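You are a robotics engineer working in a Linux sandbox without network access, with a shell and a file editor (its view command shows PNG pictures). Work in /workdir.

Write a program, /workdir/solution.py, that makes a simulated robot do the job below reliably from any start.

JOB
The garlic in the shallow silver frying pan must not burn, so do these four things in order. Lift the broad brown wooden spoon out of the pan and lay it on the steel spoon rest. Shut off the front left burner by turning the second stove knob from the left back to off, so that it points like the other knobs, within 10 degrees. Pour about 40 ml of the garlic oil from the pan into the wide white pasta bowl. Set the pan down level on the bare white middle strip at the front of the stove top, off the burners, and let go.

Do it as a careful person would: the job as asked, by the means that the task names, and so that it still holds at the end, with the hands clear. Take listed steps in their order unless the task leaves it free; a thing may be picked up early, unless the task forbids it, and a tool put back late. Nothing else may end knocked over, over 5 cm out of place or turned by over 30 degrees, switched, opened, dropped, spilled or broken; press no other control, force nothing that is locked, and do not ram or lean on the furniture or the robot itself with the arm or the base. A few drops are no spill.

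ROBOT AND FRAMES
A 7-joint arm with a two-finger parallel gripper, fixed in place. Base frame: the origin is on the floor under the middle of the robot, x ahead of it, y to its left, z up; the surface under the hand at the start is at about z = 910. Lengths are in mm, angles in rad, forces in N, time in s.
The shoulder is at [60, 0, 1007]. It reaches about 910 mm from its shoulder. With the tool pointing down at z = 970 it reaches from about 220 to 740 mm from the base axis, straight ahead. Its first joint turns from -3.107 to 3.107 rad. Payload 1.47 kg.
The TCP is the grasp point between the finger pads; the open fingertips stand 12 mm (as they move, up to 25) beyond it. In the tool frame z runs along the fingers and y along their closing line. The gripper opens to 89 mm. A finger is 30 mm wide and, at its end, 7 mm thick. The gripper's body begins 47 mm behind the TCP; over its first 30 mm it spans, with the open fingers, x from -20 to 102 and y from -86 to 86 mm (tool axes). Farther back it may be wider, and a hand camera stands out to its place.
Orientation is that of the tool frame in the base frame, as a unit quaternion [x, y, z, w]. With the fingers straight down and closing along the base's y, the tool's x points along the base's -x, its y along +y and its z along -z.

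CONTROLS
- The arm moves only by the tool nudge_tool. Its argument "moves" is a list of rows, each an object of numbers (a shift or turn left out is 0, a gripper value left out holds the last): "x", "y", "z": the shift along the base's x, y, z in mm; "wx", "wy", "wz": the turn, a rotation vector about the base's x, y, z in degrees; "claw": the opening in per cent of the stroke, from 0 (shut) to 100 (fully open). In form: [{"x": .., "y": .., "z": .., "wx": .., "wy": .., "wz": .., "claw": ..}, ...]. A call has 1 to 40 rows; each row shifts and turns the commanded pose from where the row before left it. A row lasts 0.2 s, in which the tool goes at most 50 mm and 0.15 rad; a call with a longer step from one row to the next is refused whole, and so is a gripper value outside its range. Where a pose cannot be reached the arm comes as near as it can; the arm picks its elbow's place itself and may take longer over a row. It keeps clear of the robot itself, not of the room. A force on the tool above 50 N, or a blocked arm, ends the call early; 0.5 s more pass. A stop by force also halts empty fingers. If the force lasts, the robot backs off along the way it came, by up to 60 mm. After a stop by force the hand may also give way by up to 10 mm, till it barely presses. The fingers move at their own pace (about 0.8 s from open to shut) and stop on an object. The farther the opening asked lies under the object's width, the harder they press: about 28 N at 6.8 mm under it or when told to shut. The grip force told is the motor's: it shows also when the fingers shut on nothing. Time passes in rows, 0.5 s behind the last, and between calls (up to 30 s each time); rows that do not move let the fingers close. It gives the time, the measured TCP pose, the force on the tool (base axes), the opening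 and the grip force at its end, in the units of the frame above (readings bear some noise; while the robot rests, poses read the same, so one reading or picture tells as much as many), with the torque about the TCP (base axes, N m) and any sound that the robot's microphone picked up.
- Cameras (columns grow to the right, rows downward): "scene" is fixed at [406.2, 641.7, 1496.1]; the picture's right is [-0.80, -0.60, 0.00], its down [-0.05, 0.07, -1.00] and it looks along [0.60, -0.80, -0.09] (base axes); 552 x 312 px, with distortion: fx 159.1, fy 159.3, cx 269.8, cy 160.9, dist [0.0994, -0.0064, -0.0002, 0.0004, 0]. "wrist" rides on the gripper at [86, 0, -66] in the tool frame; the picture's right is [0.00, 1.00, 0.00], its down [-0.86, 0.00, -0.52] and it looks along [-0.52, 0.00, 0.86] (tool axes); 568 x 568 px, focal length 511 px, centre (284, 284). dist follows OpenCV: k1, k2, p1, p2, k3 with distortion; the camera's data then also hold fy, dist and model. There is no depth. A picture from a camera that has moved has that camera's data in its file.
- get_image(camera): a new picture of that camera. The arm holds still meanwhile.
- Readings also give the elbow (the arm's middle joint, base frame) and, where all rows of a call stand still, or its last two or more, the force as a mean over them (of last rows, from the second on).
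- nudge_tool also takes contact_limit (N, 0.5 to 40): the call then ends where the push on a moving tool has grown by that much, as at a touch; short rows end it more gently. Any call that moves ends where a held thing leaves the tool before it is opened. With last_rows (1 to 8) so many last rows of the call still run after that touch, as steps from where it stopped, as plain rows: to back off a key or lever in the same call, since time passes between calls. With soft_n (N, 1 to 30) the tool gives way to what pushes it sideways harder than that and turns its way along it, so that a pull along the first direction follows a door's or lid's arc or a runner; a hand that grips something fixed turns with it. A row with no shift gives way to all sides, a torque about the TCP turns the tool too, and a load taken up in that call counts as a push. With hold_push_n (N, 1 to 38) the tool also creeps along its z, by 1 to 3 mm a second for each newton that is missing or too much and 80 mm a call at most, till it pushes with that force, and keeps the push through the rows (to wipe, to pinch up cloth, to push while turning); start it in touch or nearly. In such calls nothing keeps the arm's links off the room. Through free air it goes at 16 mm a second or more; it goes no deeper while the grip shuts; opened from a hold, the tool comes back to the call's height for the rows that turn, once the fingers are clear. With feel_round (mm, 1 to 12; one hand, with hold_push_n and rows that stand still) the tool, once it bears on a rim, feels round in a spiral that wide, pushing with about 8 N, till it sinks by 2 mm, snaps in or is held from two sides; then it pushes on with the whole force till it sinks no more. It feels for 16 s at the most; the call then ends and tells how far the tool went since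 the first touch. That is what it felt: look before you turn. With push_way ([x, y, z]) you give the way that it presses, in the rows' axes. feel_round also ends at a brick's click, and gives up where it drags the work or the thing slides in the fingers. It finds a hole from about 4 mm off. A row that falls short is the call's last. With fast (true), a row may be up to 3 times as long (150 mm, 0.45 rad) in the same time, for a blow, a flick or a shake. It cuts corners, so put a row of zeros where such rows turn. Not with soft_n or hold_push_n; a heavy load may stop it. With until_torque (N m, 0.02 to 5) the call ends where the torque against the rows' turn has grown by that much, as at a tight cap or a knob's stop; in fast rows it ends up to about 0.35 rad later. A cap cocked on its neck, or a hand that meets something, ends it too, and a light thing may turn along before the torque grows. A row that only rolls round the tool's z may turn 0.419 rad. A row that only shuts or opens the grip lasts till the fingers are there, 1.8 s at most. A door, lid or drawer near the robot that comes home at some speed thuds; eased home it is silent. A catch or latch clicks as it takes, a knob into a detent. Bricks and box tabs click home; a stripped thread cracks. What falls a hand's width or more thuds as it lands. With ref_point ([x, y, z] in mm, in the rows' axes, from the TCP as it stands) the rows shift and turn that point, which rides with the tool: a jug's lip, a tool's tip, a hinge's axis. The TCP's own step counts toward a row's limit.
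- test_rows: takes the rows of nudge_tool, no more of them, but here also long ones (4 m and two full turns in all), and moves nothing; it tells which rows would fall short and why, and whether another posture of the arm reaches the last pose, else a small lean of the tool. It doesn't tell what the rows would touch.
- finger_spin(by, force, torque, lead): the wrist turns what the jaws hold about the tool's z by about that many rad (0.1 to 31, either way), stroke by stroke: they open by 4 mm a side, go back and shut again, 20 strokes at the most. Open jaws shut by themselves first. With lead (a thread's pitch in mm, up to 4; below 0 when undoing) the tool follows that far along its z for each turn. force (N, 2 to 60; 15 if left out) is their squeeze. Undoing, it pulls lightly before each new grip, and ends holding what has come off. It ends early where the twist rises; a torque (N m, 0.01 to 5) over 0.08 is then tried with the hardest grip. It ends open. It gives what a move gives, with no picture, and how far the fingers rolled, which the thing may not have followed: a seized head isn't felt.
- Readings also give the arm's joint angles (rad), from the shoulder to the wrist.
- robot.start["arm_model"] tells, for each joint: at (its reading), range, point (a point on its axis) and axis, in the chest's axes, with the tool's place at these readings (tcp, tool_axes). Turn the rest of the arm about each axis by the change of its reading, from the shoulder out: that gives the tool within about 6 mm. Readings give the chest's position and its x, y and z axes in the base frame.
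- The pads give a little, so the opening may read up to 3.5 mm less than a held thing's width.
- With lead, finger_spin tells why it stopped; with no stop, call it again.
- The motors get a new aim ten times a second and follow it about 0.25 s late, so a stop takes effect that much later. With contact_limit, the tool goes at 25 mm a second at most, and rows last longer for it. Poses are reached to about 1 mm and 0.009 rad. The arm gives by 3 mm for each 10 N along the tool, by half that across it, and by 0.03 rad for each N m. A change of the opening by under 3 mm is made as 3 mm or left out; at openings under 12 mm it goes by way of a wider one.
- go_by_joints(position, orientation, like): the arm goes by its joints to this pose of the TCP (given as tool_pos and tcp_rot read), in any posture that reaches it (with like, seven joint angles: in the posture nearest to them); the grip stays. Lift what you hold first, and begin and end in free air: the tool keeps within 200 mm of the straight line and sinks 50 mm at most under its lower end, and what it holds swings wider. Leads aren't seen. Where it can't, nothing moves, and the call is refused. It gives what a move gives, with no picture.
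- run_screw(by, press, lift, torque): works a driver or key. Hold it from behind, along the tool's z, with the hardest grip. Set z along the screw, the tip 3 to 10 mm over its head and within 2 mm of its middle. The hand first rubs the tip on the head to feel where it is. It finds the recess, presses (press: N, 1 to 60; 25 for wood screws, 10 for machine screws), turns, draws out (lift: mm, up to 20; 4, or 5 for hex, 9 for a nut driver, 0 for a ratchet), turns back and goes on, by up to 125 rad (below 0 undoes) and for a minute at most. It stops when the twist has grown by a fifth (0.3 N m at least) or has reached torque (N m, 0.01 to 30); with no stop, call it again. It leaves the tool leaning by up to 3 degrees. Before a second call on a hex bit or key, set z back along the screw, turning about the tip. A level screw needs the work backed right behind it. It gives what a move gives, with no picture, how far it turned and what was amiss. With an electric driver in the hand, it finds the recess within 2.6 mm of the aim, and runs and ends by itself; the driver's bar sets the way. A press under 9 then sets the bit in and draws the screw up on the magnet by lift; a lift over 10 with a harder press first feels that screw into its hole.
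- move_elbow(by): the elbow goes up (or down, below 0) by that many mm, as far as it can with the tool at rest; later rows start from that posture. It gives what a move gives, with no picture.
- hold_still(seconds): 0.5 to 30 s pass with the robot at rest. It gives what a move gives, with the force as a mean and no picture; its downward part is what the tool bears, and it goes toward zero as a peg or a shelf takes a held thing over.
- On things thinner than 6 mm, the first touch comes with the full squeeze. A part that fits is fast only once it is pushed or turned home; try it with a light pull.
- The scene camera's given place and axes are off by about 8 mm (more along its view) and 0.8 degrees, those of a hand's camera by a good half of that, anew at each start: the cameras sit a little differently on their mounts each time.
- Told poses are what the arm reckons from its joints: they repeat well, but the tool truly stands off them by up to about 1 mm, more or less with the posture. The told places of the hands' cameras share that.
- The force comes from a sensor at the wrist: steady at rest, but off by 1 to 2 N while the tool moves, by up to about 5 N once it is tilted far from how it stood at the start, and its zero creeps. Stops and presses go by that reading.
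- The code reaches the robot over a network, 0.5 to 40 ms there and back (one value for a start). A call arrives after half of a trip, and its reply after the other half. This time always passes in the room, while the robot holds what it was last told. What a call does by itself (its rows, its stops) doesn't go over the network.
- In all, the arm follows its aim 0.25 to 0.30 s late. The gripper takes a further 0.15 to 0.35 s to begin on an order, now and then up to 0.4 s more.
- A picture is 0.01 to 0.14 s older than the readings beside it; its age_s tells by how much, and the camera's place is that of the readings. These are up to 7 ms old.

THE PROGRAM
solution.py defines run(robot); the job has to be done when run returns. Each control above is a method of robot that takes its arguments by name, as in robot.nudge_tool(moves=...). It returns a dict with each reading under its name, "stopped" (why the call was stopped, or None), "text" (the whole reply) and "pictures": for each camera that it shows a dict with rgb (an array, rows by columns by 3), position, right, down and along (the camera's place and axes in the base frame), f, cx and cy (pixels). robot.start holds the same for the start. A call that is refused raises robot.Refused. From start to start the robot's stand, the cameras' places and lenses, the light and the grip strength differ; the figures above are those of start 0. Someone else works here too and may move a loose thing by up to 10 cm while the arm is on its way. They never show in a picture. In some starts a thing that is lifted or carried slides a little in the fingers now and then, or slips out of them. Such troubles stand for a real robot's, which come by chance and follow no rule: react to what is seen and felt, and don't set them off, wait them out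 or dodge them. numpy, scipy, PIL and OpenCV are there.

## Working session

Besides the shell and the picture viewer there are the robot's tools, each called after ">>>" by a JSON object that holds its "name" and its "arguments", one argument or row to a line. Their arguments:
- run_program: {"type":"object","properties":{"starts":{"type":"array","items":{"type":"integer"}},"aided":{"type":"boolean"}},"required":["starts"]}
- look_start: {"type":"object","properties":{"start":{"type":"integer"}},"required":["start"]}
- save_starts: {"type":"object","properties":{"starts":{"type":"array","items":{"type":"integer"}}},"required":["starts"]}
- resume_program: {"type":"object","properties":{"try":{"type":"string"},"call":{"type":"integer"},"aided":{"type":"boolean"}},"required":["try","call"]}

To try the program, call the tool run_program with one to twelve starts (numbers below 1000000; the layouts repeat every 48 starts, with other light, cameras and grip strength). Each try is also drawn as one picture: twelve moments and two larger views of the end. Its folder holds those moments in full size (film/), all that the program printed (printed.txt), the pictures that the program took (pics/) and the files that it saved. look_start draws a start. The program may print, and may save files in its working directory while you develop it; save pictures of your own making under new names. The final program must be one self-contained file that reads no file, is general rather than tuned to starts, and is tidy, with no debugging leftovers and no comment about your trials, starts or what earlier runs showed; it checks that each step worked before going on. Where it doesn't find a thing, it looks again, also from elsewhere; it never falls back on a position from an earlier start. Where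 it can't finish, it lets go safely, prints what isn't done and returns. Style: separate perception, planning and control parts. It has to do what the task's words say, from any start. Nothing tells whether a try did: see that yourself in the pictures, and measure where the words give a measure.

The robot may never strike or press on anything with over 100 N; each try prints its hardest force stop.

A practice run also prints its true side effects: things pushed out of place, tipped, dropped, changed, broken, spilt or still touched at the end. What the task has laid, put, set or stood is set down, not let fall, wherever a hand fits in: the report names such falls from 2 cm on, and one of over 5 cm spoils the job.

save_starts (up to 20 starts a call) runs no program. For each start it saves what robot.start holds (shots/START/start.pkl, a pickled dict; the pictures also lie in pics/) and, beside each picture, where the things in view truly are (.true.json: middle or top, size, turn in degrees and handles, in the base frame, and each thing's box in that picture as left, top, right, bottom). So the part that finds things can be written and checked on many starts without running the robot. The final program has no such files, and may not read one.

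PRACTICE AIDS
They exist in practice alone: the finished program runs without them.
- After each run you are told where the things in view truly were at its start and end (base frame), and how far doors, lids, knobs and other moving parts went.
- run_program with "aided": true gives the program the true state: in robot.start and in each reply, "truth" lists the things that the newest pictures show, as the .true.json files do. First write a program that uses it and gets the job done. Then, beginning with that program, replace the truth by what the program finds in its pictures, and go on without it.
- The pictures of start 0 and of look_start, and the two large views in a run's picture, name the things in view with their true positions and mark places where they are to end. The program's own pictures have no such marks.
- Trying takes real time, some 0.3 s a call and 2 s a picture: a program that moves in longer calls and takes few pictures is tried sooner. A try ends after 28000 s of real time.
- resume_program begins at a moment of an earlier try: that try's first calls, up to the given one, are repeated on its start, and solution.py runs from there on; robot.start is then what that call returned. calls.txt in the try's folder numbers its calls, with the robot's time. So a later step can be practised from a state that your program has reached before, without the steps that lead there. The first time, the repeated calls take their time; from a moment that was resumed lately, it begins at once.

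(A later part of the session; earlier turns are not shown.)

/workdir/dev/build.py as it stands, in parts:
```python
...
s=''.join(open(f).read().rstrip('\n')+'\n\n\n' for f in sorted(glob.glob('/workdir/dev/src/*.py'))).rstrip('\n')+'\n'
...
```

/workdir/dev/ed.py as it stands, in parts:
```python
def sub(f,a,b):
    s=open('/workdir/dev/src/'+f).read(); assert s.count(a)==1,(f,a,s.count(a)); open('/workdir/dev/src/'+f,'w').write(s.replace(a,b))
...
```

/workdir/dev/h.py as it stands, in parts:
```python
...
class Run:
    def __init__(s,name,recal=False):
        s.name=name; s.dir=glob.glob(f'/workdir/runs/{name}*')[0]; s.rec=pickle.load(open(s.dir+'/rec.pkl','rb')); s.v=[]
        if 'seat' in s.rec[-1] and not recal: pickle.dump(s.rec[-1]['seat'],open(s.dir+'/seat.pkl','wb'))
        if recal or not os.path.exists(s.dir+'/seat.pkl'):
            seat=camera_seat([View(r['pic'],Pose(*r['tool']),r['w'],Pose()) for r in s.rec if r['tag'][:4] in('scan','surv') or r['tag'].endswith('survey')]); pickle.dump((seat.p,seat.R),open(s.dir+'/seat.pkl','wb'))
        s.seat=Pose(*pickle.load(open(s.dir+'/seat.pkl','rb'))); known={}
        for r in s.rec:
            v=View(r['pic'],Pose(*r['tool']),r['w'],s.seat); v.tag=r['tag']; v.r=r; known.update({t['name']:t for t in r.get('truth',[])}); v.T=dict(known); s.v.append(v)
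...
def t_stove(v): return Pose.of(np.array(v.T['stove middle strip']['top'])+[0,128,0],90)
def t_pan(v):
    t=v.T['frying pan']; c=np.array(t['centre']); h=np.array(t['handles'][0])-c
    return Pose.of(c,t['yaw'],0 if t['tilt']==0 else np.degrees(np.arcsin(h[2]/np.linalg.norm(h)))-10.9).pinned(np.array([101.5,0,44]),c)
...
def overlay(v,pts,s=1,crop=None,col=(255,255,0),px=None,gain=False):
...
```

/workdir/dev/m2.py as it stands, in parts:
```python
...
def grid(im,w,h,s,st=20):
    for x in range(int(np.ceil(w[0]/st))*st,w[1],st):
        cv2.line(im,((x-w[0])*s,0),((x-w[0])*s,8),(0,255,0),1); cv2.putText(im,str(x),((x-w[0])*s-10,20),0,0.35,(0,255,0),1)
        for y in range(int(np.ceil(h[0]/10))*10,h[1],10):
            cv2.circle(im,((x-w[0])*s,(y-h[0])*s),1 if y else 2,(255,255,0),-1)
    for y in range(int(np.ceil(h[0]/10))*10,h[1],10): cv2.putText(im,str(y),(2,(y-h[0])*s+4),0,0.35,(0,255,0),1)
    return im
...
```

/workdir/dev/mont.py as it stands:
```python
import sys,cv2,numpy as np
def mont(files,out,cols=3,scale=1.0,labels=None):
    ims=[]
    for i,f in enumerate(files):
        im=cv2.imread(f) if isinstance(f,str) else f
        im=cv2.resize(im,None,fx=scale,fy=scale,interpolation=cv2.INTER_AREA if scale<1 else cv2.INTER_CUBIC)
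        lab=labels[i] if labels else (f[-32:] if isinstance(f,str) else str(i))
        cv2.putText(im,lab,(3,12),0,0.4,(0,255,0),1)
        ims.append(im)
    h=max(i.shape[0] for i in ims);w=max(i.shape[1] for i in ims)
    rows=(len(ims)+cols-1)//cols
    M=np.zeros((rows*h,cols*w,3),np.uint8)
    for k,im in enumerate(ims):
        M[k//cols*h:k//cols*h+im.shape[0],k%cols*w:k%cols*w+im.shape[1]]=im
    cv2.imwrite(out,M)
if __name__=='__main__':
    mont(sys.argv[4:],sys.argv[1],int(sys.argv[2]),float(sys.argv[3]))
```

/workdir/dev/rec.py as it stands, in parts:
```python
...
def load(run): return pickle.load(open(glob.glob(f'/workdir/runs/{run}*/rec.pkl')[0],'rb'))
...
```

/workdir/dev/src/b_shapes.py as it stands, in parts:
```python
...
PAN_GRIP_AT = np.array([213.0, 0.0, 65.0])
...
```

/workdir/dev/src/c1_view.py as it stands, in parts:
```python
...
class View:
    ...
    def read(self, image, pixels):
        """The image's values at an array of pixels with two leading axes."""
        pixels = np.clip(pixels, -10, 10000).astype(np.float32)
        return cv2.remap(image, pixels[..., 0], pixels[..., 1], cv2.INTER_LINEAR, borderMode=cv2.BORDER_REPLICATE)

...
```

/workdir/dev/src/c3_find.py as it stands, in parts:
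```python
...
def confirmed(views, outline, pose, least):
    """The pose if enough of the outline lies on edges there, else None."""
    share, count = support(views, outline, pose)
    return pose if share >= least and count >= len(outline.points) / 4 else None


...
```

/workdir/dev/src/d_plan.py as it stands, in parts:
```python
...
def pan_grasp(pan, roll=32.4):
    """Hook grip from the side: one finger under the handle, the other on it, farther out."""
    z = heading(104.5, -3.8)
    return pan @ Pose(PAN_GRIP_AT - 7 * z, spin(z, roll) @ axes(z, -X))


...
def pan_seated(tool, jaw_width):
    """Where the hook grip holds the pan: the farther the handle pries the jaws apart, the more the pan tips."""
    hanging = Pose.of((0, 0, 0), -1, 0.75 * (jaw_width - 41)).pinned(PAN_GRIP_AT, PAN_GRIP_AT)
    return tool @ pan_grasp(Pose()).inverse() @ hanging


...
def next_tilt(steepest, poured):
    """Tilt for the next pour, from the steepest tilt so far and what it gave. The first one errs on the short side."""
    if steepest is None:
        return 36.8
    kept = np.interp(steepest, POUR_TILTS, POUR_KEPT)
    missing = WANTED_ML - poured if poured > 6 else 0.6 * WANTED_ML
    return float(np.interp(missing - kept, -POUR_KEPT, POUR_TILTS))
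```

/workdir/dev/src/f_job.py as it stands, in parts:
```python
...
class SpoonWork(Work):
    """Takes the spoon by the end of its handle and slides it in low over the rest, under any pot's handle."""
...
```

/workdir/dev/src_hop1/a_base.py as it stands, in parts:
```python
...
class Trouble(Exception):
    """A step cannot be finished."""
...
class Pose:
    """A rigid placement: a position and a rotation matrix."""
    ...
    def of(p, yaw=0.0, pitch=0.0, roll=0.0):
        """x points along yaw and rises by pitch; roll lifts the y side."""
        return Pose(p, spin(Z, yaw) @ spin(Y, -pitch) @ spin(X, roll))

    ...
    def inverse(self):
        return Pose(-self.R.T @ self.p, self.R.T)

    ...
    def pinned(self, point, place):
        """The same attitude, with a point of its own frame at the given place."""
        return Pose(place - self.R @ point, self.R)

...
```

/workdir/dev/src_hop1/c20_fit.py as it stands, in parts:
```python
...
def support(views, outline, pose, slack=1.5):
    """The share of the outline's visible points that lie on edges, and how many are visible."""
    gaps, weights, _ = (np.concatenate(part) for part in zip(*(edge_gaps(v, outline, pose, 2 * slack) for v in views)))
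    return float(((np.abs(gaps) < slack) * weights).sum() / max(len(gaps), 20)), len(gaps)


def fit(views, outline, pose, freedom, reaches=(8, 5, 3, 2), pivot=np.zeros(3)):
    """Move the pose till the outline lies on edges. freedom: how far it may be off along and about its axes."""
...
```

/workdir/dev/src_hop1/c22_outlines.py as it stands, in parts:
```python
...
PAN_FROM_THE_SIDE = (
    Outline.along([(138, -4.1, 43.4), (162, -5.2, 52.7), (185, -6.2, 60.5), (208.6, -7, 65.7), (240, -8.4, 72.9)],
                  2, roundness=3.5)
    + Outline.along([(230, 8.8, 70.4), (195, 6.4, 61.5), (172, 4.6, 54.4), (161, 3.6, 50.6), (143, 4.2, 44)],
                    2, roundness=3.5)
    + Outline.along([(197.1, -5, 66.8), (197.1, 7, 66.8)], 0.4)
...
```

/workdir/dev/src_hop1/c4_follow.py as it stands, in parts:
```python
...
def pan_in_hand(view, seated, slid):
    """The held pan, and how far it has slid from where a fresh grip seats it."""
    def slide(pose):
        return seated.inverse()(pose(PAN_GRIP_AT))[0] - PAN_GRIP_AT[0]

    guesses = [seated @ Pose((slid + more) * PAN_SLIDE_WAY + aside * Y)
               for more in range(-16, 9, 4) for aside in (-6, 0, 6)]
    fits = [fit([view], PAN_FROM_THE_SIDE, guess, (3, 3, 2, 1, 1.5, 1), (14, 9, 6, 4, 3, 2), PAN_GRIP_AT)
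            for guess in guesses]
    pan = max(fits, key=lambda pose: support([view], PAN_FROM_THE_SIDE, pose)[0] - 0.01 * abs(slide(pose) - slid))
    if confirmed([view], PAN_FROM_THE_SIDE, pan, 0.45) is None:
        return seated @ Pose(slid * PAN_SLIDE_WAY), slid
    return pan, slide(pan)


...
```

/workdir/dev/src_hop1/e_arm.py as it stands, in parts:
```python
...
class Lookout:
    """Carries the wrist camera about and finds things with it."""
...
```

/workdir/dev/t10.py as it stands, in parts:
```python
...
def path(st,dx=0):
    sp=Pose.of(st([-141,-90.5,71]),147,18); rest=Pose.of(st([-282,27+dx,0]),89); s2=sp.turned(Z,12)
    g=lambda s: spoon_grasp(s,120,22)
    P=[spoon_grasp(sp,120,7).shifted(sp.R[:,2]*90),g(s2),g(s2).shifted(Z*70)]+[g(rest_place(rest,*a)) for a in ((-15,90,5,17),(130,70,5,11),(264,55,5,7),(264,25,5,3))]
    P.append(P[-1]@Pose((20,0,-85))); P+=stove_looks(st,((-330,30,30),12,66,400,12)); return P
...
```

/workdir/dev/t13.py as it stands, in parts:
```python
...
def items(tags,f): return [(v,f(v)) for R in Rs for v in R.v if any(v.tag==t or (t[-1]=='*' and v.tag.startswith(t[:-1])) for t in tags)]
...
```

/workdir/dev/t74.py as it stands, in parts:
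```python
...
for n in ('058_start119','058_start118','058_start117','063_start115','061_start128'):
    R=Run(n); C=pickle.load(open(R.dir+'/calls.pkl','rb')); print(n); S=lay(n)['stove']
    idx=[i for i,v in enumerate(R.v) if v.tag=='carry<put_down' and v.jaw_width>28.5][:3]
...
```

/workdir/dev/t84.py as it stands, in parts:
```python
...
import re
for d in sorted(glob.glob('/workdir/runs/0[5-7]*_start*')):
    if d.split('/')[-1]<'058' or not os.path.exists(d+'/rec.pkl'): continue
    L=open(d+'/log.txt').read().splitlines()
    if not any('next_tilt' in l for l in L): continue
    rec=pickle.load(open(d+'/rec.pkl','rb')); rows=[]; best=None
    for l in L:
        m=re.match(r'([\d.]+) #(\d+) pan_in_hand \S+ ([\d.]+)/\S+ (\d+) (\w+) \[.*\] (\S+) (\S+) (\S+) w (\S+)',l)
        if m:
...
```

View /tmp/a.png

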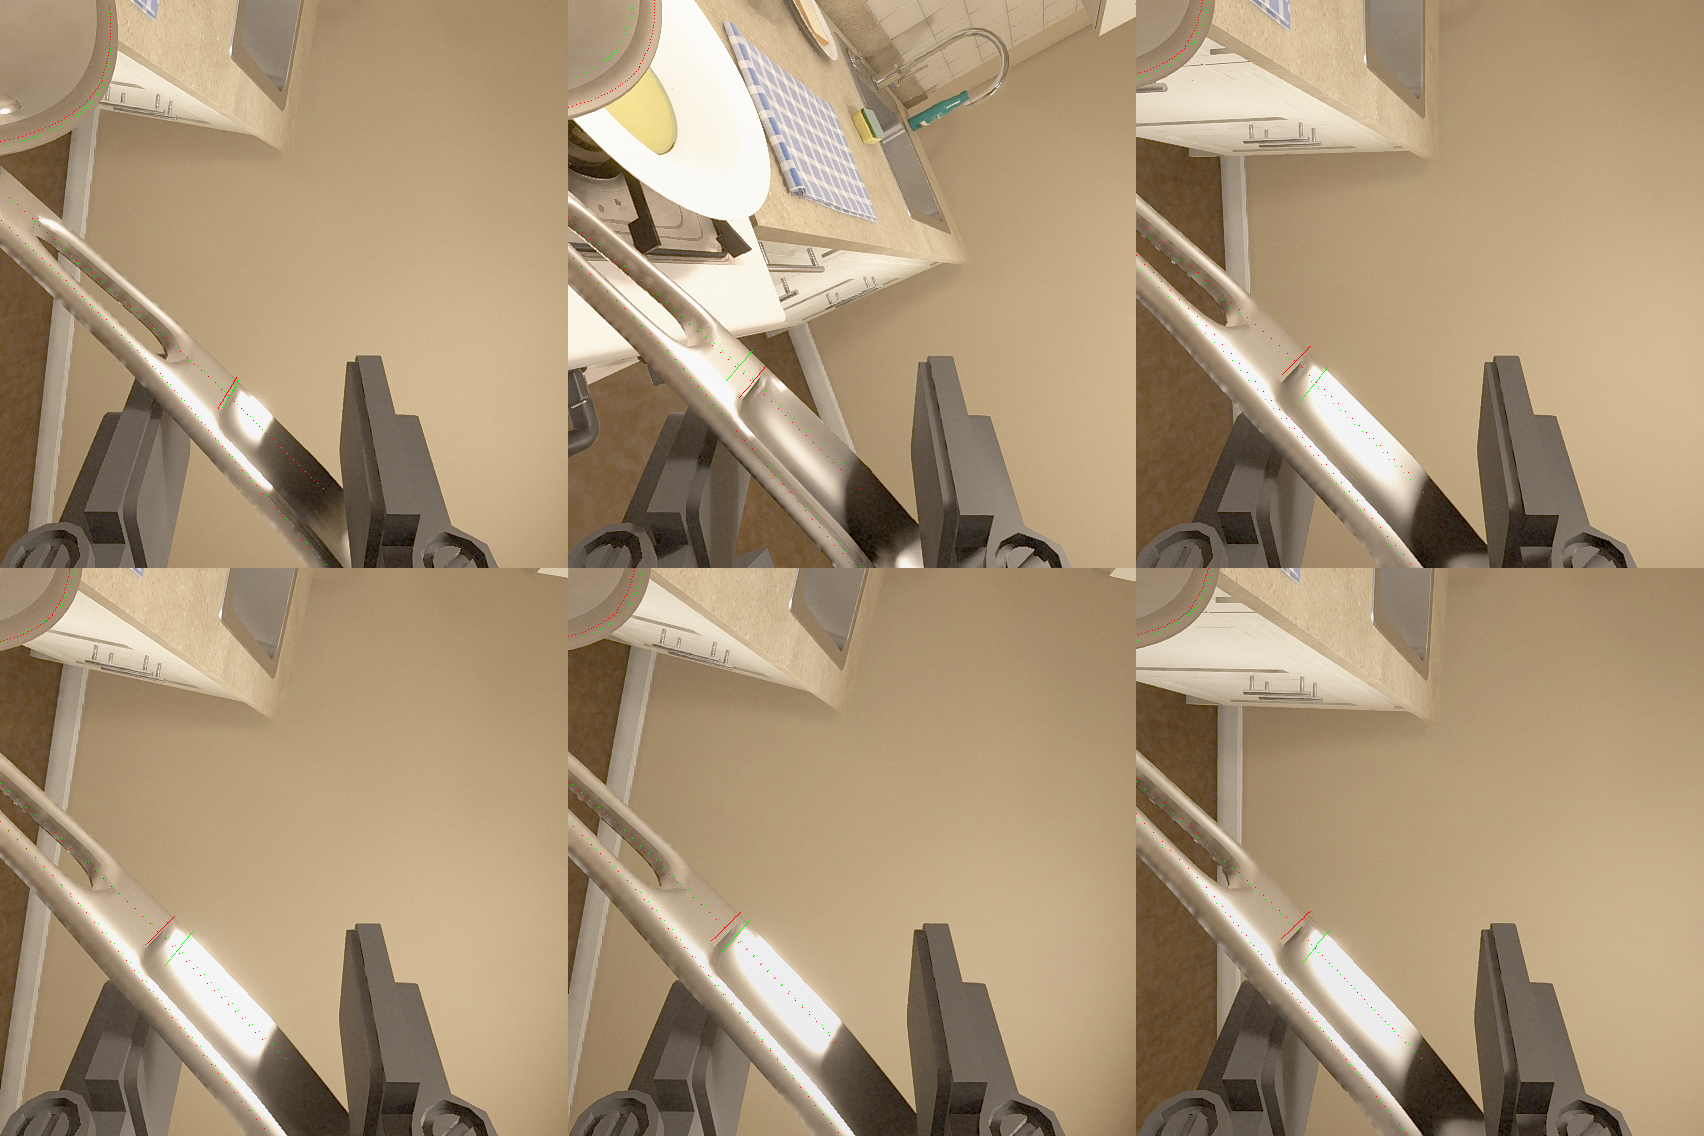

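```bash
cd /workdir/dev; cat > t86.py <<'E'
from h import *
import re
D=[]
for d in sorted(glob.glob('/workdir/runs/0[5-7]*_start*')):
    if d.split('/')[-1]<'058' or not os.path.exists(d+'/rec.pkl'): continue
    L=open(d+'/log.txt').read().splitlines()
    if not any('next_tilt' in l for l in L): continue
    rec=pickle.load(open(d+'/rec.pkl','rb'))
    for l in L:
        m=re.match(r'([\d.]+) #(\d+) pan_in_hand \S+ ([\d.]+)/\S+ (\d+) (\w+) \[.*\] (\S+) (\S+) (\S+) w (\S+)',l)
        if m:
            r=rec[int(m[2])]; t=[t for t in r['truth'] if t['name']=='frying pan']
            if t and t[0]['tilt']>30:
                class V: T={'frying pan':t[0]}
                P=t_pan(V); tool=Pose(*r['tool']); se=pan_seated(tool,r['w']); sl=(se.inverse()(P(PAN_GRIP_AT))-PAN_GRIP_AT)
                D.append((d.split('/')[-1],int(m[2]),P.pitch,float(m[7]),se.pitch,sl[0],sl[1],r['w'],P.yaw-se.yaw))
pickle.dump(D,open('/tmp/D.pkl','wb'))
A=np.array([d[2:] for d in D]); print(len(A))
for lo,hi in((-1.5,9),(-4,-1.5),(-8,-4),(-12,-8),(-20,-12),(-50,-20)):
    k=(A[:,3]>lo)&(A[:,3]<=hi); e=A[k,1]-A[k,0]; s=A[k,2]-A[k,0]
    print(lo,hi,k.sum(),'fit %.2f+-%.2f  seated %.2f+-%.2f  mean %.2f+-%.2f'%(e.mean(),e.std(),s.mean(),s.std(),((e+s)/2).mean(),((e+s)/2).std()),'aside %.1f yaw %.1f'%(A[k,4].mean(),A[k,6].mean()))
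for lo,hi in((28,33),(33,35),(35,37),(37,40),(40,46),(46,70)):
    k=(A[:,5]>lo)&(A[:,5]<=hi); e=A[k,1]-A[k,0]; s=A[k,2]-A[k,0]
    print('w',lo,hi,k.sum(),'fit %.2f+-%.2f  seated %.2f+-%.2f'%(e.mean(),e.std(),s.mean(),s.std()))
import matplotlib; matplotlib.use('Agg'); import matplotlib.pyplot as p
f,a=p.subplots(1,3,figsize=(18,6))
p.colorbar(a[0].scatter(A[:,5],A[:,2]-A[:,0],c=A[:,3],cmap='jet',vmin=-17)); a[0].set_title('seated err vs w'); a[0].grid()
p.colorbar(a[1].scatter(A[:,3],A[:,1]-A[:,0],c=A[:,5],cmap='jet',vmax=45)); a[1].set_title('fit err vs slide'); a[1].grid()
p.colorbar(a[2].scatter(A[:,3],A[:,4],c=A[:,6],cmap='jet')); a[2].set_title('aside vs slide'); a[2].grid()
p.tight_layout(); p.savefig('/tmp/a.png',dpi=80)
E
python3 t86.py
```

```text
239
-1.5 9 130 fit 0.43+-0.39  seated 0.03+-0.34  mean 0.23+-0.30 aside 0.4 yaw 0.5
-4 -1.5 47 fit 0.25+-0.30  seated 0.25+-0.63  mean 0.25+-0.36 aside -1.5 yaw -0.2
-8 -4 28 fit 0.08+-0.47  seated -0.04+-0.42  mean 0.02+-0.27 aside -3.5 yaw -0.1
-12 -8 15 fit -0.01+-0.52  seated -0.13+-0.37  mean -0.07+-0.41 aside -5.9 yaw -1.4
-20 -12 16 fit -0.65+-0.56  seated 0.10+-0.24  mean -0.28+-0.31 aside -8.0 yaw -2.1
-50 -20 3 fit 1.20+-0.62  seated 0.67+-0.17  mean 0.93+-0.37 aside -13.9 yaw 0.6
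w 28 33 12 fit 0.23+-0.31  seated 1.24+-0.27
w 33 35 16 fit 0.09+-0.46  seated 0.57+-0.27
w 35 37 112 fit 0.26+-0.54  seated 0.12+-0.23
w 37 40 58 fit 0.35+-0.47  seated -0.14+-0.24
w 40 46 38 fit 0.14+-0.43  seated -0.40+-0.20
w 46 70 3 fit 1.20+-0.62  seated 0.67+-0.17Traceback (most recent call last):
  File "/workdir/dev/t86.py", line 25, in <module>
    import matplotlib; matplotlib.use('Agg'); import matplotlib.pyplot as p
    ^^^^^^^^^^^^^^^^^
ModuleNotFoundError: No module named 'matplotlib'
```

View /tmp/a.png

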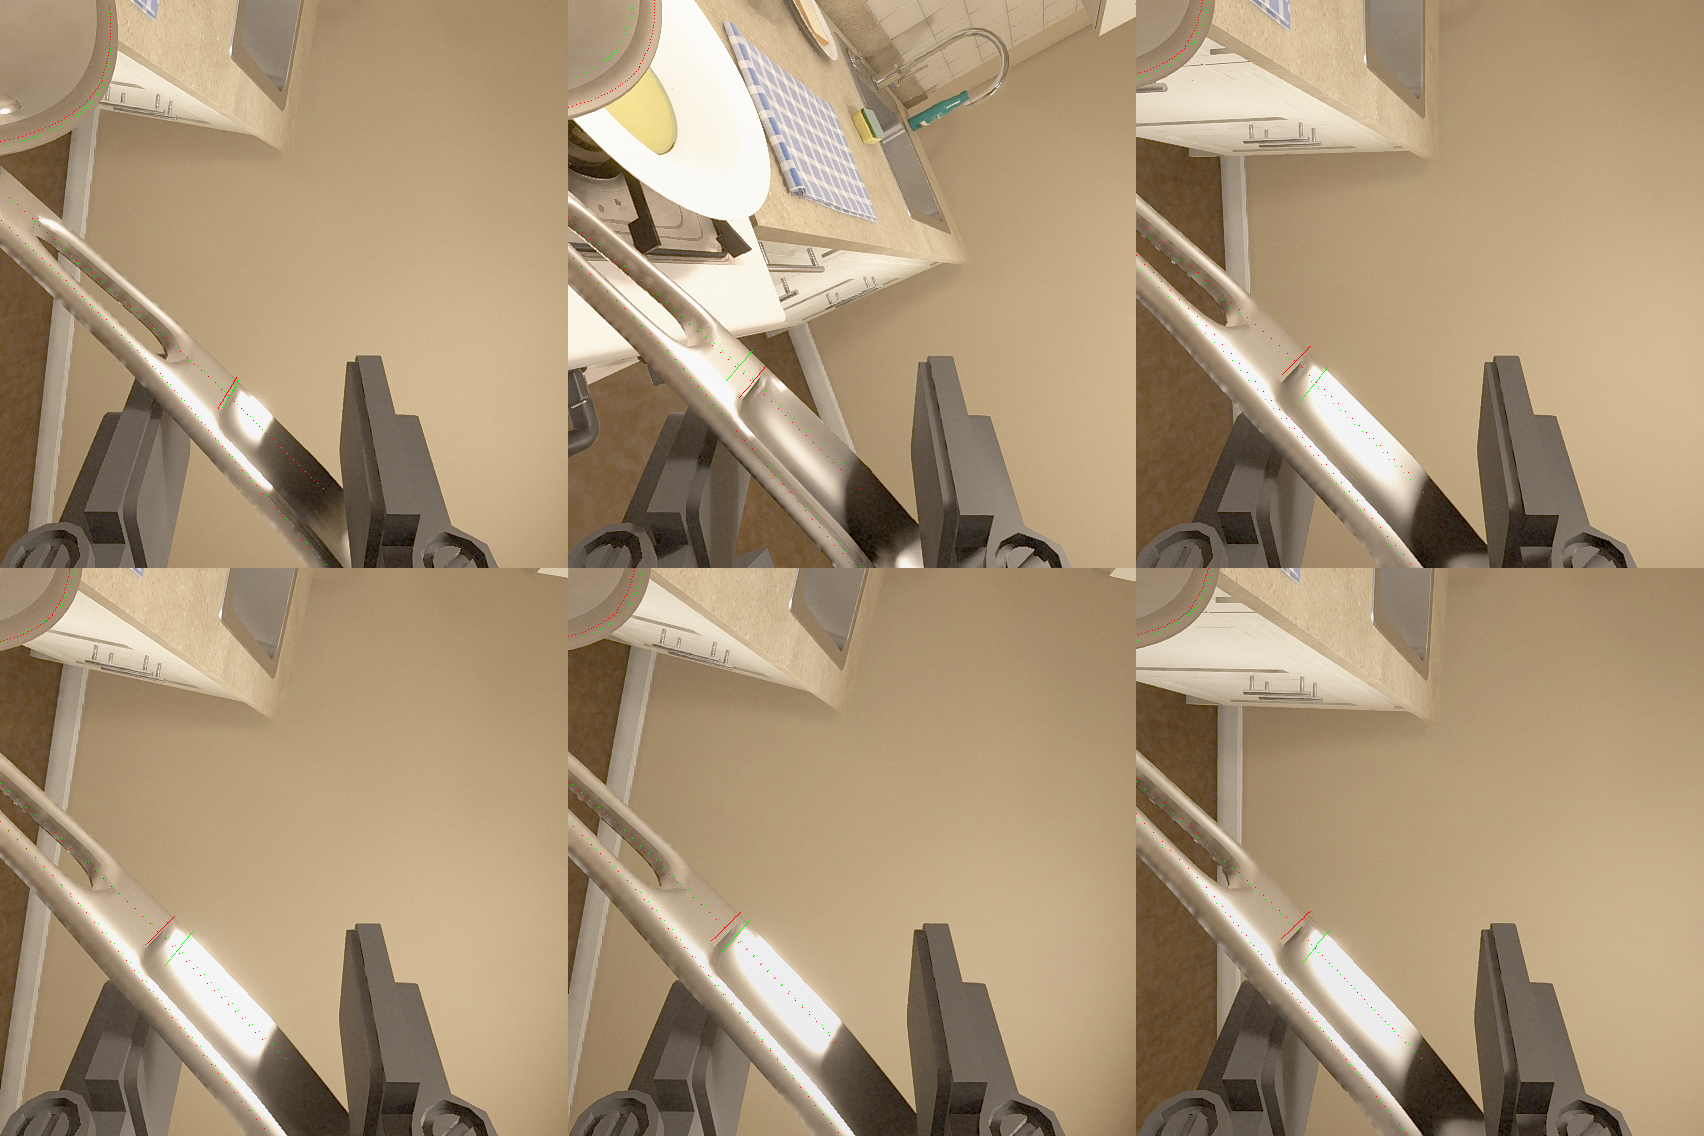

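```bash
cd /workdir/dev; cat > t87.py <<'E'
from h import *
import multiprocessing as mp
names=[d.split('/')[-1] for d in sorted(glob.glob('/workdir/runs/0[5-7]*_start*')) if d.split('/')[-1]>='058' and os.path.exists(d+'/rec.pkl') and 'next_tilt' in open(d+'/log.txt').read()]
def seated2(tool,w):
    e=w-41
    hanging = Pose.of((0, 0, 0), -1, 0.42+0.80*e-0.0095*e*e).pinned(PAN_GRIP_AT, PAN_GRIP_AT)
    return tool @ pan_grasp(Pose()).inverse() @ hanging
def variant(view,seated,slid,free,yawk,way):
    def slide(pose): return seated.inverse()(pose(PAN_GRIP_AT))[0] - PAN_GRIP_AT[0]
    def at(s,aside=0): return seated@Pose.of((0,0,0),yawk*s).pinned(PAN_GRIP_AT,PAN_GRIP_AT+s*way+aside*Y)
    guesses=[at(slid+more,aside) for more in range(-16, 9, 4) for aside in (-6, 0, 6)]
    fits = [fit([view], PAN_FROM_THE_SIDE, guess, free, (14, 9, 6, 4, 3, 2), PAN_GRIP_AT) for guess in guesses]
    pan = max(fits, key=lambda pose: support([view], PAN_FROM_THE_SIDE, pose)[0] - 0.01 * abs(slide(pose) - slid))
    if confirmed([view], PAN_FROM_THE_SIDE, pan, 0.45) is None: return at(slid),slid
    return pan,slide(pan)
W=np.array([1,.5,.13])
VAR={'old':(pan_seated,(3,3,2,1,1.5,1),0,W),'p.3':(seated2,(3,3,2,1,.3,1),0,W),'p.1':(seated2,(3,3,2,1,.1,1),0,W),'p.1y':(seated2,(3,3,2,1,.1,1),.1,W),'p.2y2':(seated2,(3,3,2,1,.2,2),.1,W)}
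def one(n):
    R=Run(n); out=[]; sl={k:0. for k in VAR}; on=False
    for v in R.v:
        if v.tag.startswith('lift'): sl={k:0. for k in VAR}; on=True
        if on and v.tag.startswith('carry') and any(t['name']=='frying pan' for t in v.r['truth']) and 20<v.jaw_width<75:
            T=t_pan(v); row=[v.jaw_width,T.pitch,(seated2(v.tool,v.jaw_width).inverse()(T(PAN_GRIP_AT))-PAN_GRIP_AT)[0],seated2(v.tool,v.jaw_width).pitch-T.pitch,v.r['F'][2]]
            for k,(se,free,yk,way) in VAR.items():
                P,sl[k]=variant(v,se(v.tool,v.jaw_width),sl[k],free,yk,way)
                row+=[P.pitch-T.pitch,*(T.inverse()(P(Z*0)))]
            out.append(row)
    return out
with mp.Pool(6) as p: A=np.array(sum(p.map(one,names),[]))
np.save('/tmp/A.npy',A); np.set_printoptions(precision=2)
for nm,k in (('steep',A[:,1]>20),('level',(A[:,1]<20)&(A[:,4]<-8.5)),('steep slid',(A[:,1]>20)&(A[:,2]<-8)),('level slid',(A[:,1]<20)&(A[:,2]<-8)&(A[:,4]<-8.5))):
    print(nm,k.sum(),'seated %.2f %.2f'%(A[k,3].mean(),A[k,3].std()))
    for i,v in enumerate(VAR):
        B=A[k,5+4*i:9+4*i]; print('   ',v,B.mean(0),B.std(0),np.abs(B).max(0))
E
nproc; time OMP_NUM_THREADS=1 python3 t87.py
```

```text
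2
steep 195 seated 0.04 0.22
    old [ 0.18  0.75  0.22 -0.57] [0.51 1.09 2.33 2.18] [1.8  4.93 7.65 8.08]
    p.3 [ 0.07  0.5  -0.02 -0.27] [0.22 1.37 2.03 1.34] [0.67 5.27 5.91 4.38]
    p.1 [ 0.05  0.69 -0.02 -0.12] [0.22 1.06 1.93 1.32] [0.68 5.25 5.9  4.34]
    p.1y [ 0.05  0.69  0.59 -0.15] [0.23 1.29 2.51 1.3 ] [ 0.74 11.15 12.75  4.27]
    p.2y2 [ 0.06  0.54  0.37 -0.27] [0.22 1.22 2.   1.33] [0.69 5.68 8.28 4.09]
level 182 seated 0.04 0.26
    old [-0.   -0.05 -0.2   0.01] [0.64 1.56 4.32 2.65] [ 1.94  8.45 31.66  9.27]
    p.3 [ 0.05 -0.09  0.1  -0.26] [0.26 1.63 3.58 1.5 ] [ 0.98  8.29 31.72  4.41]
    p.1 [ 0.04 -0.2   0.04 -0.27] [0.25 1.79 3.64 1.52] [ 0.85  9.01 32.18  4.44]
    p.1y [ 0.05 -0.07  0.56 -0.19] [0.25 2.43 3.23 1.57] [ 0.81 15.81 22.83  6.37]
    p.2y2 [ 0.05 -0.33  0.24 -0.26] [0.25 1.85 3.33 1.48] [ 0.83  7.18 28.61  3.88]
steep slid 38 seated -0.01 0.28
    old [-0.34  0.71 -1.98  1.42] [0.58 2.15 3.05 2.61] [1.8  4.93 7.65 8.08]
    p.3 [-0.05 -0.13 -1.83  0.43] [0.26 2.72 2.45 1.57] [0.67 5.27 5.9  4.38]
    p.1 [-0.01  0.88 -1.39  0.64] [0.28 1.91 1.8  1.58] [0.68 5.25 5.84 4.34]
    p.1y [-0.01  1.01  1.24  0.48] [0.29 2.55 4.36 1.54] [ 0.74 11.15 12.75  4.27]
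    p.2y2 [0.   0.23 0.01 0.46] [0.27 2.39 2.94 1.41] [0.64 5.68 8.28 4.09]
level slid 35 seated 0.03 0.28
    old [-0.65  0.23 -4.41  2.36] [0.52 3.12 6.04 2.65] [ 1.76  8.45 31.66  9.27]
    p.3 [-0.02  0.36 -2.99  0.17] [0.25 3.02 5.63 1.6 ] [ 0.73  8.29 31.72  4.41]
    p.1 [ 0.03  0.47 -2.72  0.08] [0.28 2.77 6.05 1.73] [ 0.74  9.01 32.18  4.44]
    p.1y [ 0.06  0.99 -0.55  0.12] [0.27 4.7  5.47 2.02] [ 0.57 15.81 22.83  6.37]
    p.2y2 [ 0.06 -0.56 -1.6  -0.07] [0.27 3.28 5.58 1.65] [ 0.6   6.98 28.61  3.82]
real	2m46.241s
user	5m16.280s
sys	0m4.553s
```

```bash
cd /workdir/dev; python3 - <<'E'
from ed import *
sub('d_plan.py','''    hanging = Pose.of((0, 0, 0), -1, 0.75 * (jaw_width - 41)).pinned(PAN_GRIP_AT, PAN_GRIP_AT)
''','''    tipped = np.polyval((-0.0095, 0.8, 0.42), jaw_width - 41)
    hanging = Pose.of((0, 0, 0), -1, tipped).pinned(PAN_GRIP_AT, PAN_GRIP_AT)
''')
sub('c4_follow.py','(3, 3, 2, 1, 1.5, 1), (14','(3, 3, 2, 1, 0.2, 1.5), (14')
sub('d_plan.py','return 36.8','return 36.5')
import pickle
r=pickle.load(open('../runs/065_start136/rec.pkl','rb'))[-1]['seat']
open('tail_cont.py','w').write(f'''def _survey(s):
    s.seat=Pose({r[0].tolist()},{r[1].tolist()}); s.stove=Pose.of((331.5,-357.3,914),90)
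Lookout.survey=_survey
_lay=SpoonWork.lay_on_rest
def _first(s):
    SpoonWork._n=getattr(SpoonWork,'_n',0)+1
    if SpoonWork._n==1: raise Trouble('slipped')
    return _lay(s)
SpoonWork.lay_on_rest=_first
''')
E
grep "refine_stove" ../runs/065_start136/log.txt; python3 build.py cont log
```

```text
17.1 #6 refine_stove STOVE 0.61/0.38 889 OK [ 330.6 -357.7  914. ] 90.0 0.0 0.0 w 88.8 fz 0.5
1569 lines
```

>>> {"name": "resume_program", "arguments": {
  "try": "065_start136",
  "call": 26,
  "aided": true
}}

```text
start 136: the program ran to its end; ended at 238 s after 126 calls; force stops 0; side effects: spoon rest was pushed out of place; picture: runs/073_start136/film.png
truly, at the start (base frame, mm): wooden spoon middle [419.0, -502.0, 985.0], turned 147.0 degrees; spoon rest middle [302.0, -761.0, 930.0], turned -91.0 degrees; front left burner knob middle [535.0, -353.0, 838.0], turned to 90.0 degrees (shut 0.0, open 165.0); frying pan middle [458.0, -479.0, 978.0], turned 152.0 degrees; pasta bowl middle [112.0, -519.0, 956.0], turned 180.0 degrees; stove middle strip top [331.0, -485.0, 914.0], turned 180.0 degrees; hood light knob middle [100.0, -471.0, 1655.0], turned to 90.0 degrees (shut 0.0, open 90.0)
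truly, at the end (base frame, mm): wooden spoon middle [296.0, -729.0, 921.0], turned 88.0 degrees; spoon rest middle [278.0, -848.0, 935.0], turned -79.0 degrees; front left burner knob middle [535.0, -353.0, 838.0], turned to -0.0 degrees (shut 0.0, open 165.0); frying pan middle [281.0, -378.0, 958.0], turned 122.0 degrees; pasta bowl middle [112.0, -519.0, 956.0], turned 180.0 degrees; stove middle strip top [331.0, -485.0, 914.0], turned 180.0 degrees; oven knob middle [333.0, -353.0, 838.0], turned to 0.0 degrees (shut 0.0, open 265.0)
truly, parts that move: front left burner knob turns from 0 (shut) to 165 (open) degrees: 90 at the start, -0 to 92.1 on the way, -0 at the end; hood light knob turns from 0 (shut) to 90 (open) degrees: 90 at the start, 90 to 90 on the way, 90 at the end; oven knob turns from 0 (shut) to 265 (open) degrees: 0 at the start, 0 to 0 on the way, 0 at the end; front right burner knob turns from 0 (shut) to 165 (open) degrees: 0 at the start, 0 to 0 on the way, 0 at the end; back right burner knob turns from 0 (shut) to 165 (open) degrees: 0 at the start, 0 to 0 on the way, 0 at the end; back left burner knob turns from 0 (shut) to 165 (open) degrees: 0 at the start, 0 to 0 on the way, 0 at the end; oven door turns from 0 (shut) to 88 (open) degrees: -0 at the start, -0 to -0 on the way, -0 at the end
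Trouble: slipped
Done: the spoon lies on its rest
Done: the knob points 1 degrees from off
Done: the bowl holds about 40 ml
Done: the pan stands on the strip
```

```bash
cd /workdir/dev; head -30 ../runs/073_start136/log.txt | cut -c1-170; cat > t88.py <<'E'
from h import *
R=Run(sys.argv[1]); a,b=int(sys.argv[2]),int(sys.argv[3]); S=t_stove(R.v[-1]) if 'stove middle strip' in R.v[-1].T else None
ims=[]
for i,v in list(enumerate(R.v))[a:b]:
    ims.append(cv2.resize(overlay(v,[],gain=True),(420,420),interpolation=cv2.INTER_AREA)); cv2.putText(ims[-1],'%d %.0fs'%(i,v.r['t']),(5,20),0,0.7,(0,0,255),2)
    print(i,v.tag,v.r['t'],[(n,S.inverse()(v.T[n]['centre']),v.T[n]['yaw']-90,v.T[n]['tilt']) for n in('wooden spoon','spoon rest','frying pan') if n in v.T])
while len(ims)%4: ims.append(0*ims[0])
cv2.imwrite('/tmp/a.png',np.vstack([np.hstack(ims[i:i+4]) for i in range(0,len(ims),4)]))
for c in pickle.load(open(R.dir+'/calls.pkl','rb')):
    if a<=c[6]<=b: print(c[0],S.inverse()(c[1]),np.array(c[3]),c[5],c[6])
E
python3 t88.py 073_start136 0 8
```

```text
37.6 STOP stopped in row 9: the held thing left the tool; the commanded pose is  [-0.2 -0.1 -0.4]
48.6 #2 find_spoon SPOON 0.73/0.45 486 OK [ 331.3 -498.8  920. ] 132.3 -0.9 7.0 w 88.8 fz -0.1
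48.6 #2 find_rest REST 0.66/0.35 306 OK [ 303.  -642.4  914. ] 89.3 0.0 0.0 w 88.8 fz -0.1
48.6 #2 find_pan PAN_RIM 0.83/0.33 212 OK [ 548.8 -528.9  933.2] 151.8 0.0 0.0 w 88.8 fz -0.1
48.6 #2 find_bowl BOWL 0.90/0.30 158 OK [ 110.9 -520.5  934. ] 0.0 0.0 0.0 w 88.8 fz -0.1
59.9 STOP stopped in row 5: the force on the tool changed by as much as was aske [-0.2  0.1  0.8]
76.1 #4 spoon_near SPOON 0.60/0.40 328 OK [ 303.  -641.3  928.9] 88.3 1.2 8.2 w 88.8 fz -0.3
95.1 #6 spoon_near SPOON 0.59/0.40 324 OK [ 301.7 -728.2  927.7] 88.3 2.5 9.7 w 88.5 fz -0.7
102.7 #8 find_knob KNOB 0.77/0.40 64 OK [ 535.4 -361.4  839.6] -0.0 -2.1 90.0 w 88.5 fz -0.4
104.8 #9 knob_still_at KNOB 0.70/0.40 128 OK [ 535.3 -357.6  839.8] -0.0 -2.1 90.0 w 26.9 fz -0.5
114.2 STOP stopped in row 19: the torque grew by the amount asked; the commanded  [-1.1  1.3 -0.3]
117.7 #10 find_knob KNOB 0.58/0.40 64 OK [ 535.4 -359.9  837.9] -0.0 88.7 90.0 w 32.5 fz -0.2
127.3 #13 find_bowl BOWL 0.87/0.30 123 OK [ 110.5 -521.4  934. ] 0.0 0.0 0.0 w 88.8 fz -0.3
127.3 #13 find_pan PAN_RIM 0.82/0.33 310 OK [ 544.5 -528.3  934.7] 126.5 0.0 0.0 w 88.8 fz -0.3
133.0 #14 pan_still_at PAN_FROM_THE_SIDE 0.63/0.42 218 OK [ 543.1 -527.9  935.4] 126.5 0.0 0.0 w 52.9 fz -0.3
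135.2 #15 pan_still_at PAN_FROM_THE_SIDE 0.63/0.42 427 OK [ 542.4 -528.7  935.4] 125.7 0.0 0.0 w 52.9 fz -0.7
144.9 #16 pan_in_hand PAN_FROM_THE_SIDE 0.81/0.45 166 OK [ 543.5 -529.8  961.8] 126.2 -2.8 2.8 w 37.2 fz -9.9
148.2 #17 pan_in_hand PAN_FROM_THE_SIDE 0.79/0.45 167 OK [ 541.8 -517.   998.2] 125.4 0.2 0.2 w 37.2 fz -10.3
151.9 #18 pan_in_hand PAN_FROM_THE_SIDE 0.81/0.45 165 OK [ 395.1 -510.9  985.4] 125.0 0.1 0.2 w 37.2 fz -10.3
151.9 #18 find_bowl BOWL 0.75/0.30 118 OK [ 107.3 -522.   934. ] 0.0 0.0 0.0 w 37.2 fz -10.3
151.9 oil_in_bowl 0.0 []
151.9 next_tilt 36.5 []
159.1 #19 pan_in_hand PAN_FROM_THE_SIDE 0.81/0.45 157 OK [  84.8 -385.9 1027.9] 101.5 25.8 25.8 w 37.5 fz -10.6
161.4 #20 pan_in_hand PAN_FROM_THE_SIDE 0.80/0.45 158 OK [  79.7 -384.9 1030.7] 102.1 31.7 31.7 w 37.5 fz -10.7
163.5 #21 pan_in_hand PAN_FROM_THE_SIDE 0.80/0.45 157 OK [  82.2 -388.2 1041. ] 101.9 34.7 34.7 w 37.2 fz -10.7
170.3 #22 pan_in_hand PAN_FROM_THE_SIDE 0.79/0.45 155 OK [  84.3 -388.3 1046.2] 102.0 36.6 36.6 w 37.2 fz -10.4
172.7 #23 pan_in_hand PAN_FROM_THE_SIDE 0.81/0.45 157 OK [  78.8 -384.  1026. ] 102.1 25.7 25.7 w 36.7 fz -10.6
178.6 #24 pan_in_hand PAN_FROM_THE_SIDE 0.82/0.45 158 OK [ 349.4 -482.7 1019.9] 110.1 -0.1 0.2 w 36.7 fz -10.4
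181.5 #25 pan_in_hand PAN_FROM_THE_SIDE 0.84/0.45 159 OK [ 395.6 -512.6  985.3] 125.1 -0.3 0.3 w 36.7 fz -10.5
181.5 #25 find_bowl BOWL 0.77/0.30 118 OK [ 106.9 -522.   934. ] 0.0 0.0 0.0 w 36.7 fz -10.5
0 visit<find 44.6 [('wooden spoon', array([-145.,    2.,    5.]), 42.0, 3), ('spoon rest', array([-404.,   29.,   16.]), -181.0, 0), ('frying pan', array([-122., -127.,   64.]), 62.0, 0)]
1 visit<find 46.6 [('wooden spoon', array([-145.,    2.,    5.]), 42.0, 3), ('spoon rest', array([-404.,   29.,   16.]), -181.0, 0), ('frying pan', array([-122., -127.,   64.]), 62.0, 0)]
2 visit<find 48.6 [('wooden spoon', array([-145.,    2.,    5.]), 42.0, 3), ('spoon rest', array([-404.,   29.,   16.]), -181.0, 0), ('frying pan', array([-122., -127.,   64.]), 62.0, 0)]
3 visit<look_again 74.1 [('wooden spoon', array([-291.,   35.,    7.]), -2.0, 3), ('spoon rest', array([-490.,   50.,   19.]), -169.0, 3), ('frying pan', array([ -88., -153.,   64.]), 37.0, 0)]
4 visit<look_again 76.1 [('wooden spoon', array([-291.,   35.,    7.]), -2.0, 3), ('spoon rest', array([-490.,   50.,   19.]), -169.0, 3), ('frying pan', array([ -88., -153.,   64.]), 37.0, 0)]
5 visit<look_again 93.1 [('wooden spoon', array([-372.,   35.,    7.]), -2.0, 3), ('spoon rest', array([-491.,   53.,   21.]), -169.0, 12), ('frying pan', array([ -88., -153.,   64.]), 37.0, 0)]
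6 visit<look_again 95.1 [('wooden spoon', array([-372.,   35.,    7.]), -2.0, 3), ('spoon rest', array([-491.,   53.,   21.]), -169.0, 12), ('frying pan', array([ -88., -153.,   64.]), 37.0, 0)]
7 visit<find 100.7 [('wooden spoon', array([-372.,   35.,    7.]), -2.0, 3), ('spoon rest', array([-491.,   53.,   21.]), -169.0, 12), ('frying pan', array([ -88., -153.,   64.]), 37.0, 0)]
37.6 [-18.8  62.6 179.7] [-0.2 -0.1 -0.4] 0.0 0
39.0 [-18.9  62.7 179.9] [-0.1 -0.2 -0.3] 42.3 0
41.1 [ 15.1  81.  257.7] [ 0.  -0.1 -0.1] 42.3 0
43.0 [ 54.7  80.2 318.5] [-0.1 -0.2 -0.2] 88.8 0
44.6 [-153.3   56.9  391.7] [ 0.2  0.1 -0.2] 88.8 0
46.6 [-32.8 -61.5 297.1] [-0.2 -0.1 -0.2] 88.8 1
48.6 [-68.9  47.5 353. ] [ 0.1 -0.2 -0.1] 88.8 2
52.3 [-46.8  15.9 157.9] [-0.1 -0.1  0. ] 44.8 3
55.5 [ 46.2 -65.4 167.1] [ 0.  -0.3 -0.5] 44.8 3
58.3 [-99.3  34.5  43.4] [ 0.1 -0.2 -0.3] 31.9 3
59.9 [-100.1   33.2   31.5] [-0.2  0.1  0.8] 31.9 3
61.1 [-100.1   33.2   31.5] [-0.2 -0.4  0.2] 19.9 3
65.2 [-241.8   23.9   78.7] [ 0.3  0.1 -1.1] 19.6 3
67.4 [-241.4   24.3   51.4] [ 0.1 -0.1 -0.8] 19.6 3
68.5 [-241.5   24.4   51.4] [ 0.1 -0.3  0. ] 31.6 3
70.3 [-241.8   24.2  202. ] [ 0.3 -0.3 -0.2] 31.6 3
71.8 [-241.8   24.2  201.9] [ 0.4 -0.4 -0.4] 88.8 3
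74.1 [-33.6 -60.2 297.2] [ 0.1 -0.3 -0.3] 88.8 3
76.1 [-153.1   56.7  391.8] [ 0.  -0.5 -0.3] 88.8 4
79.4 [-140.4   23.5   44.4] [0.3 0.  0. ] 31.6 5
80.9 [-140.5   23.8   29.1] [-1.1 -0.5  1.6] 31.9 5
82.3 [-140.4   23.6   29.4] [-0.6 -0.1  2.3] 22.1 5
84.5 [-221.9   27.3   65.5] [-0.4  0.3 -1. ] 22.1 5
86.7 [-221.4   26.5   36.8] [ 0.9  0.  -0.9] 22.1 5
87.8 [-221.5   27.    36.9] [ 0.2 -0.2 -0.4] 31.9 5
89.6 [-221.4   27.3  187. ] [ 0.3 -0.2 -0.4] 31.9 5
90.9 [-221.4   27.5  187.1] [ 0.3 -0.2 -0.2] 88.5 5
93.1 [-34.  -61.7 297.5] [ 0.1 -0.2 -0.6] 88.5 5
95.1 [-153.    56.5  392. ] [ 0.5 -0.4 -0.7] 88.5 6
97.8 [ 244.2 -194.7  310.2] [ 0.1 -0.2 -0.3] 88.5 7
100.7 [ 244.6 -195.3   81.7] [ 0.4 -0.3 -0.1] 88.5 7
102.7 [ 125.8 -162.3  -48.3] [ 0.1 -0.1 -0.4] 88.5 8
```

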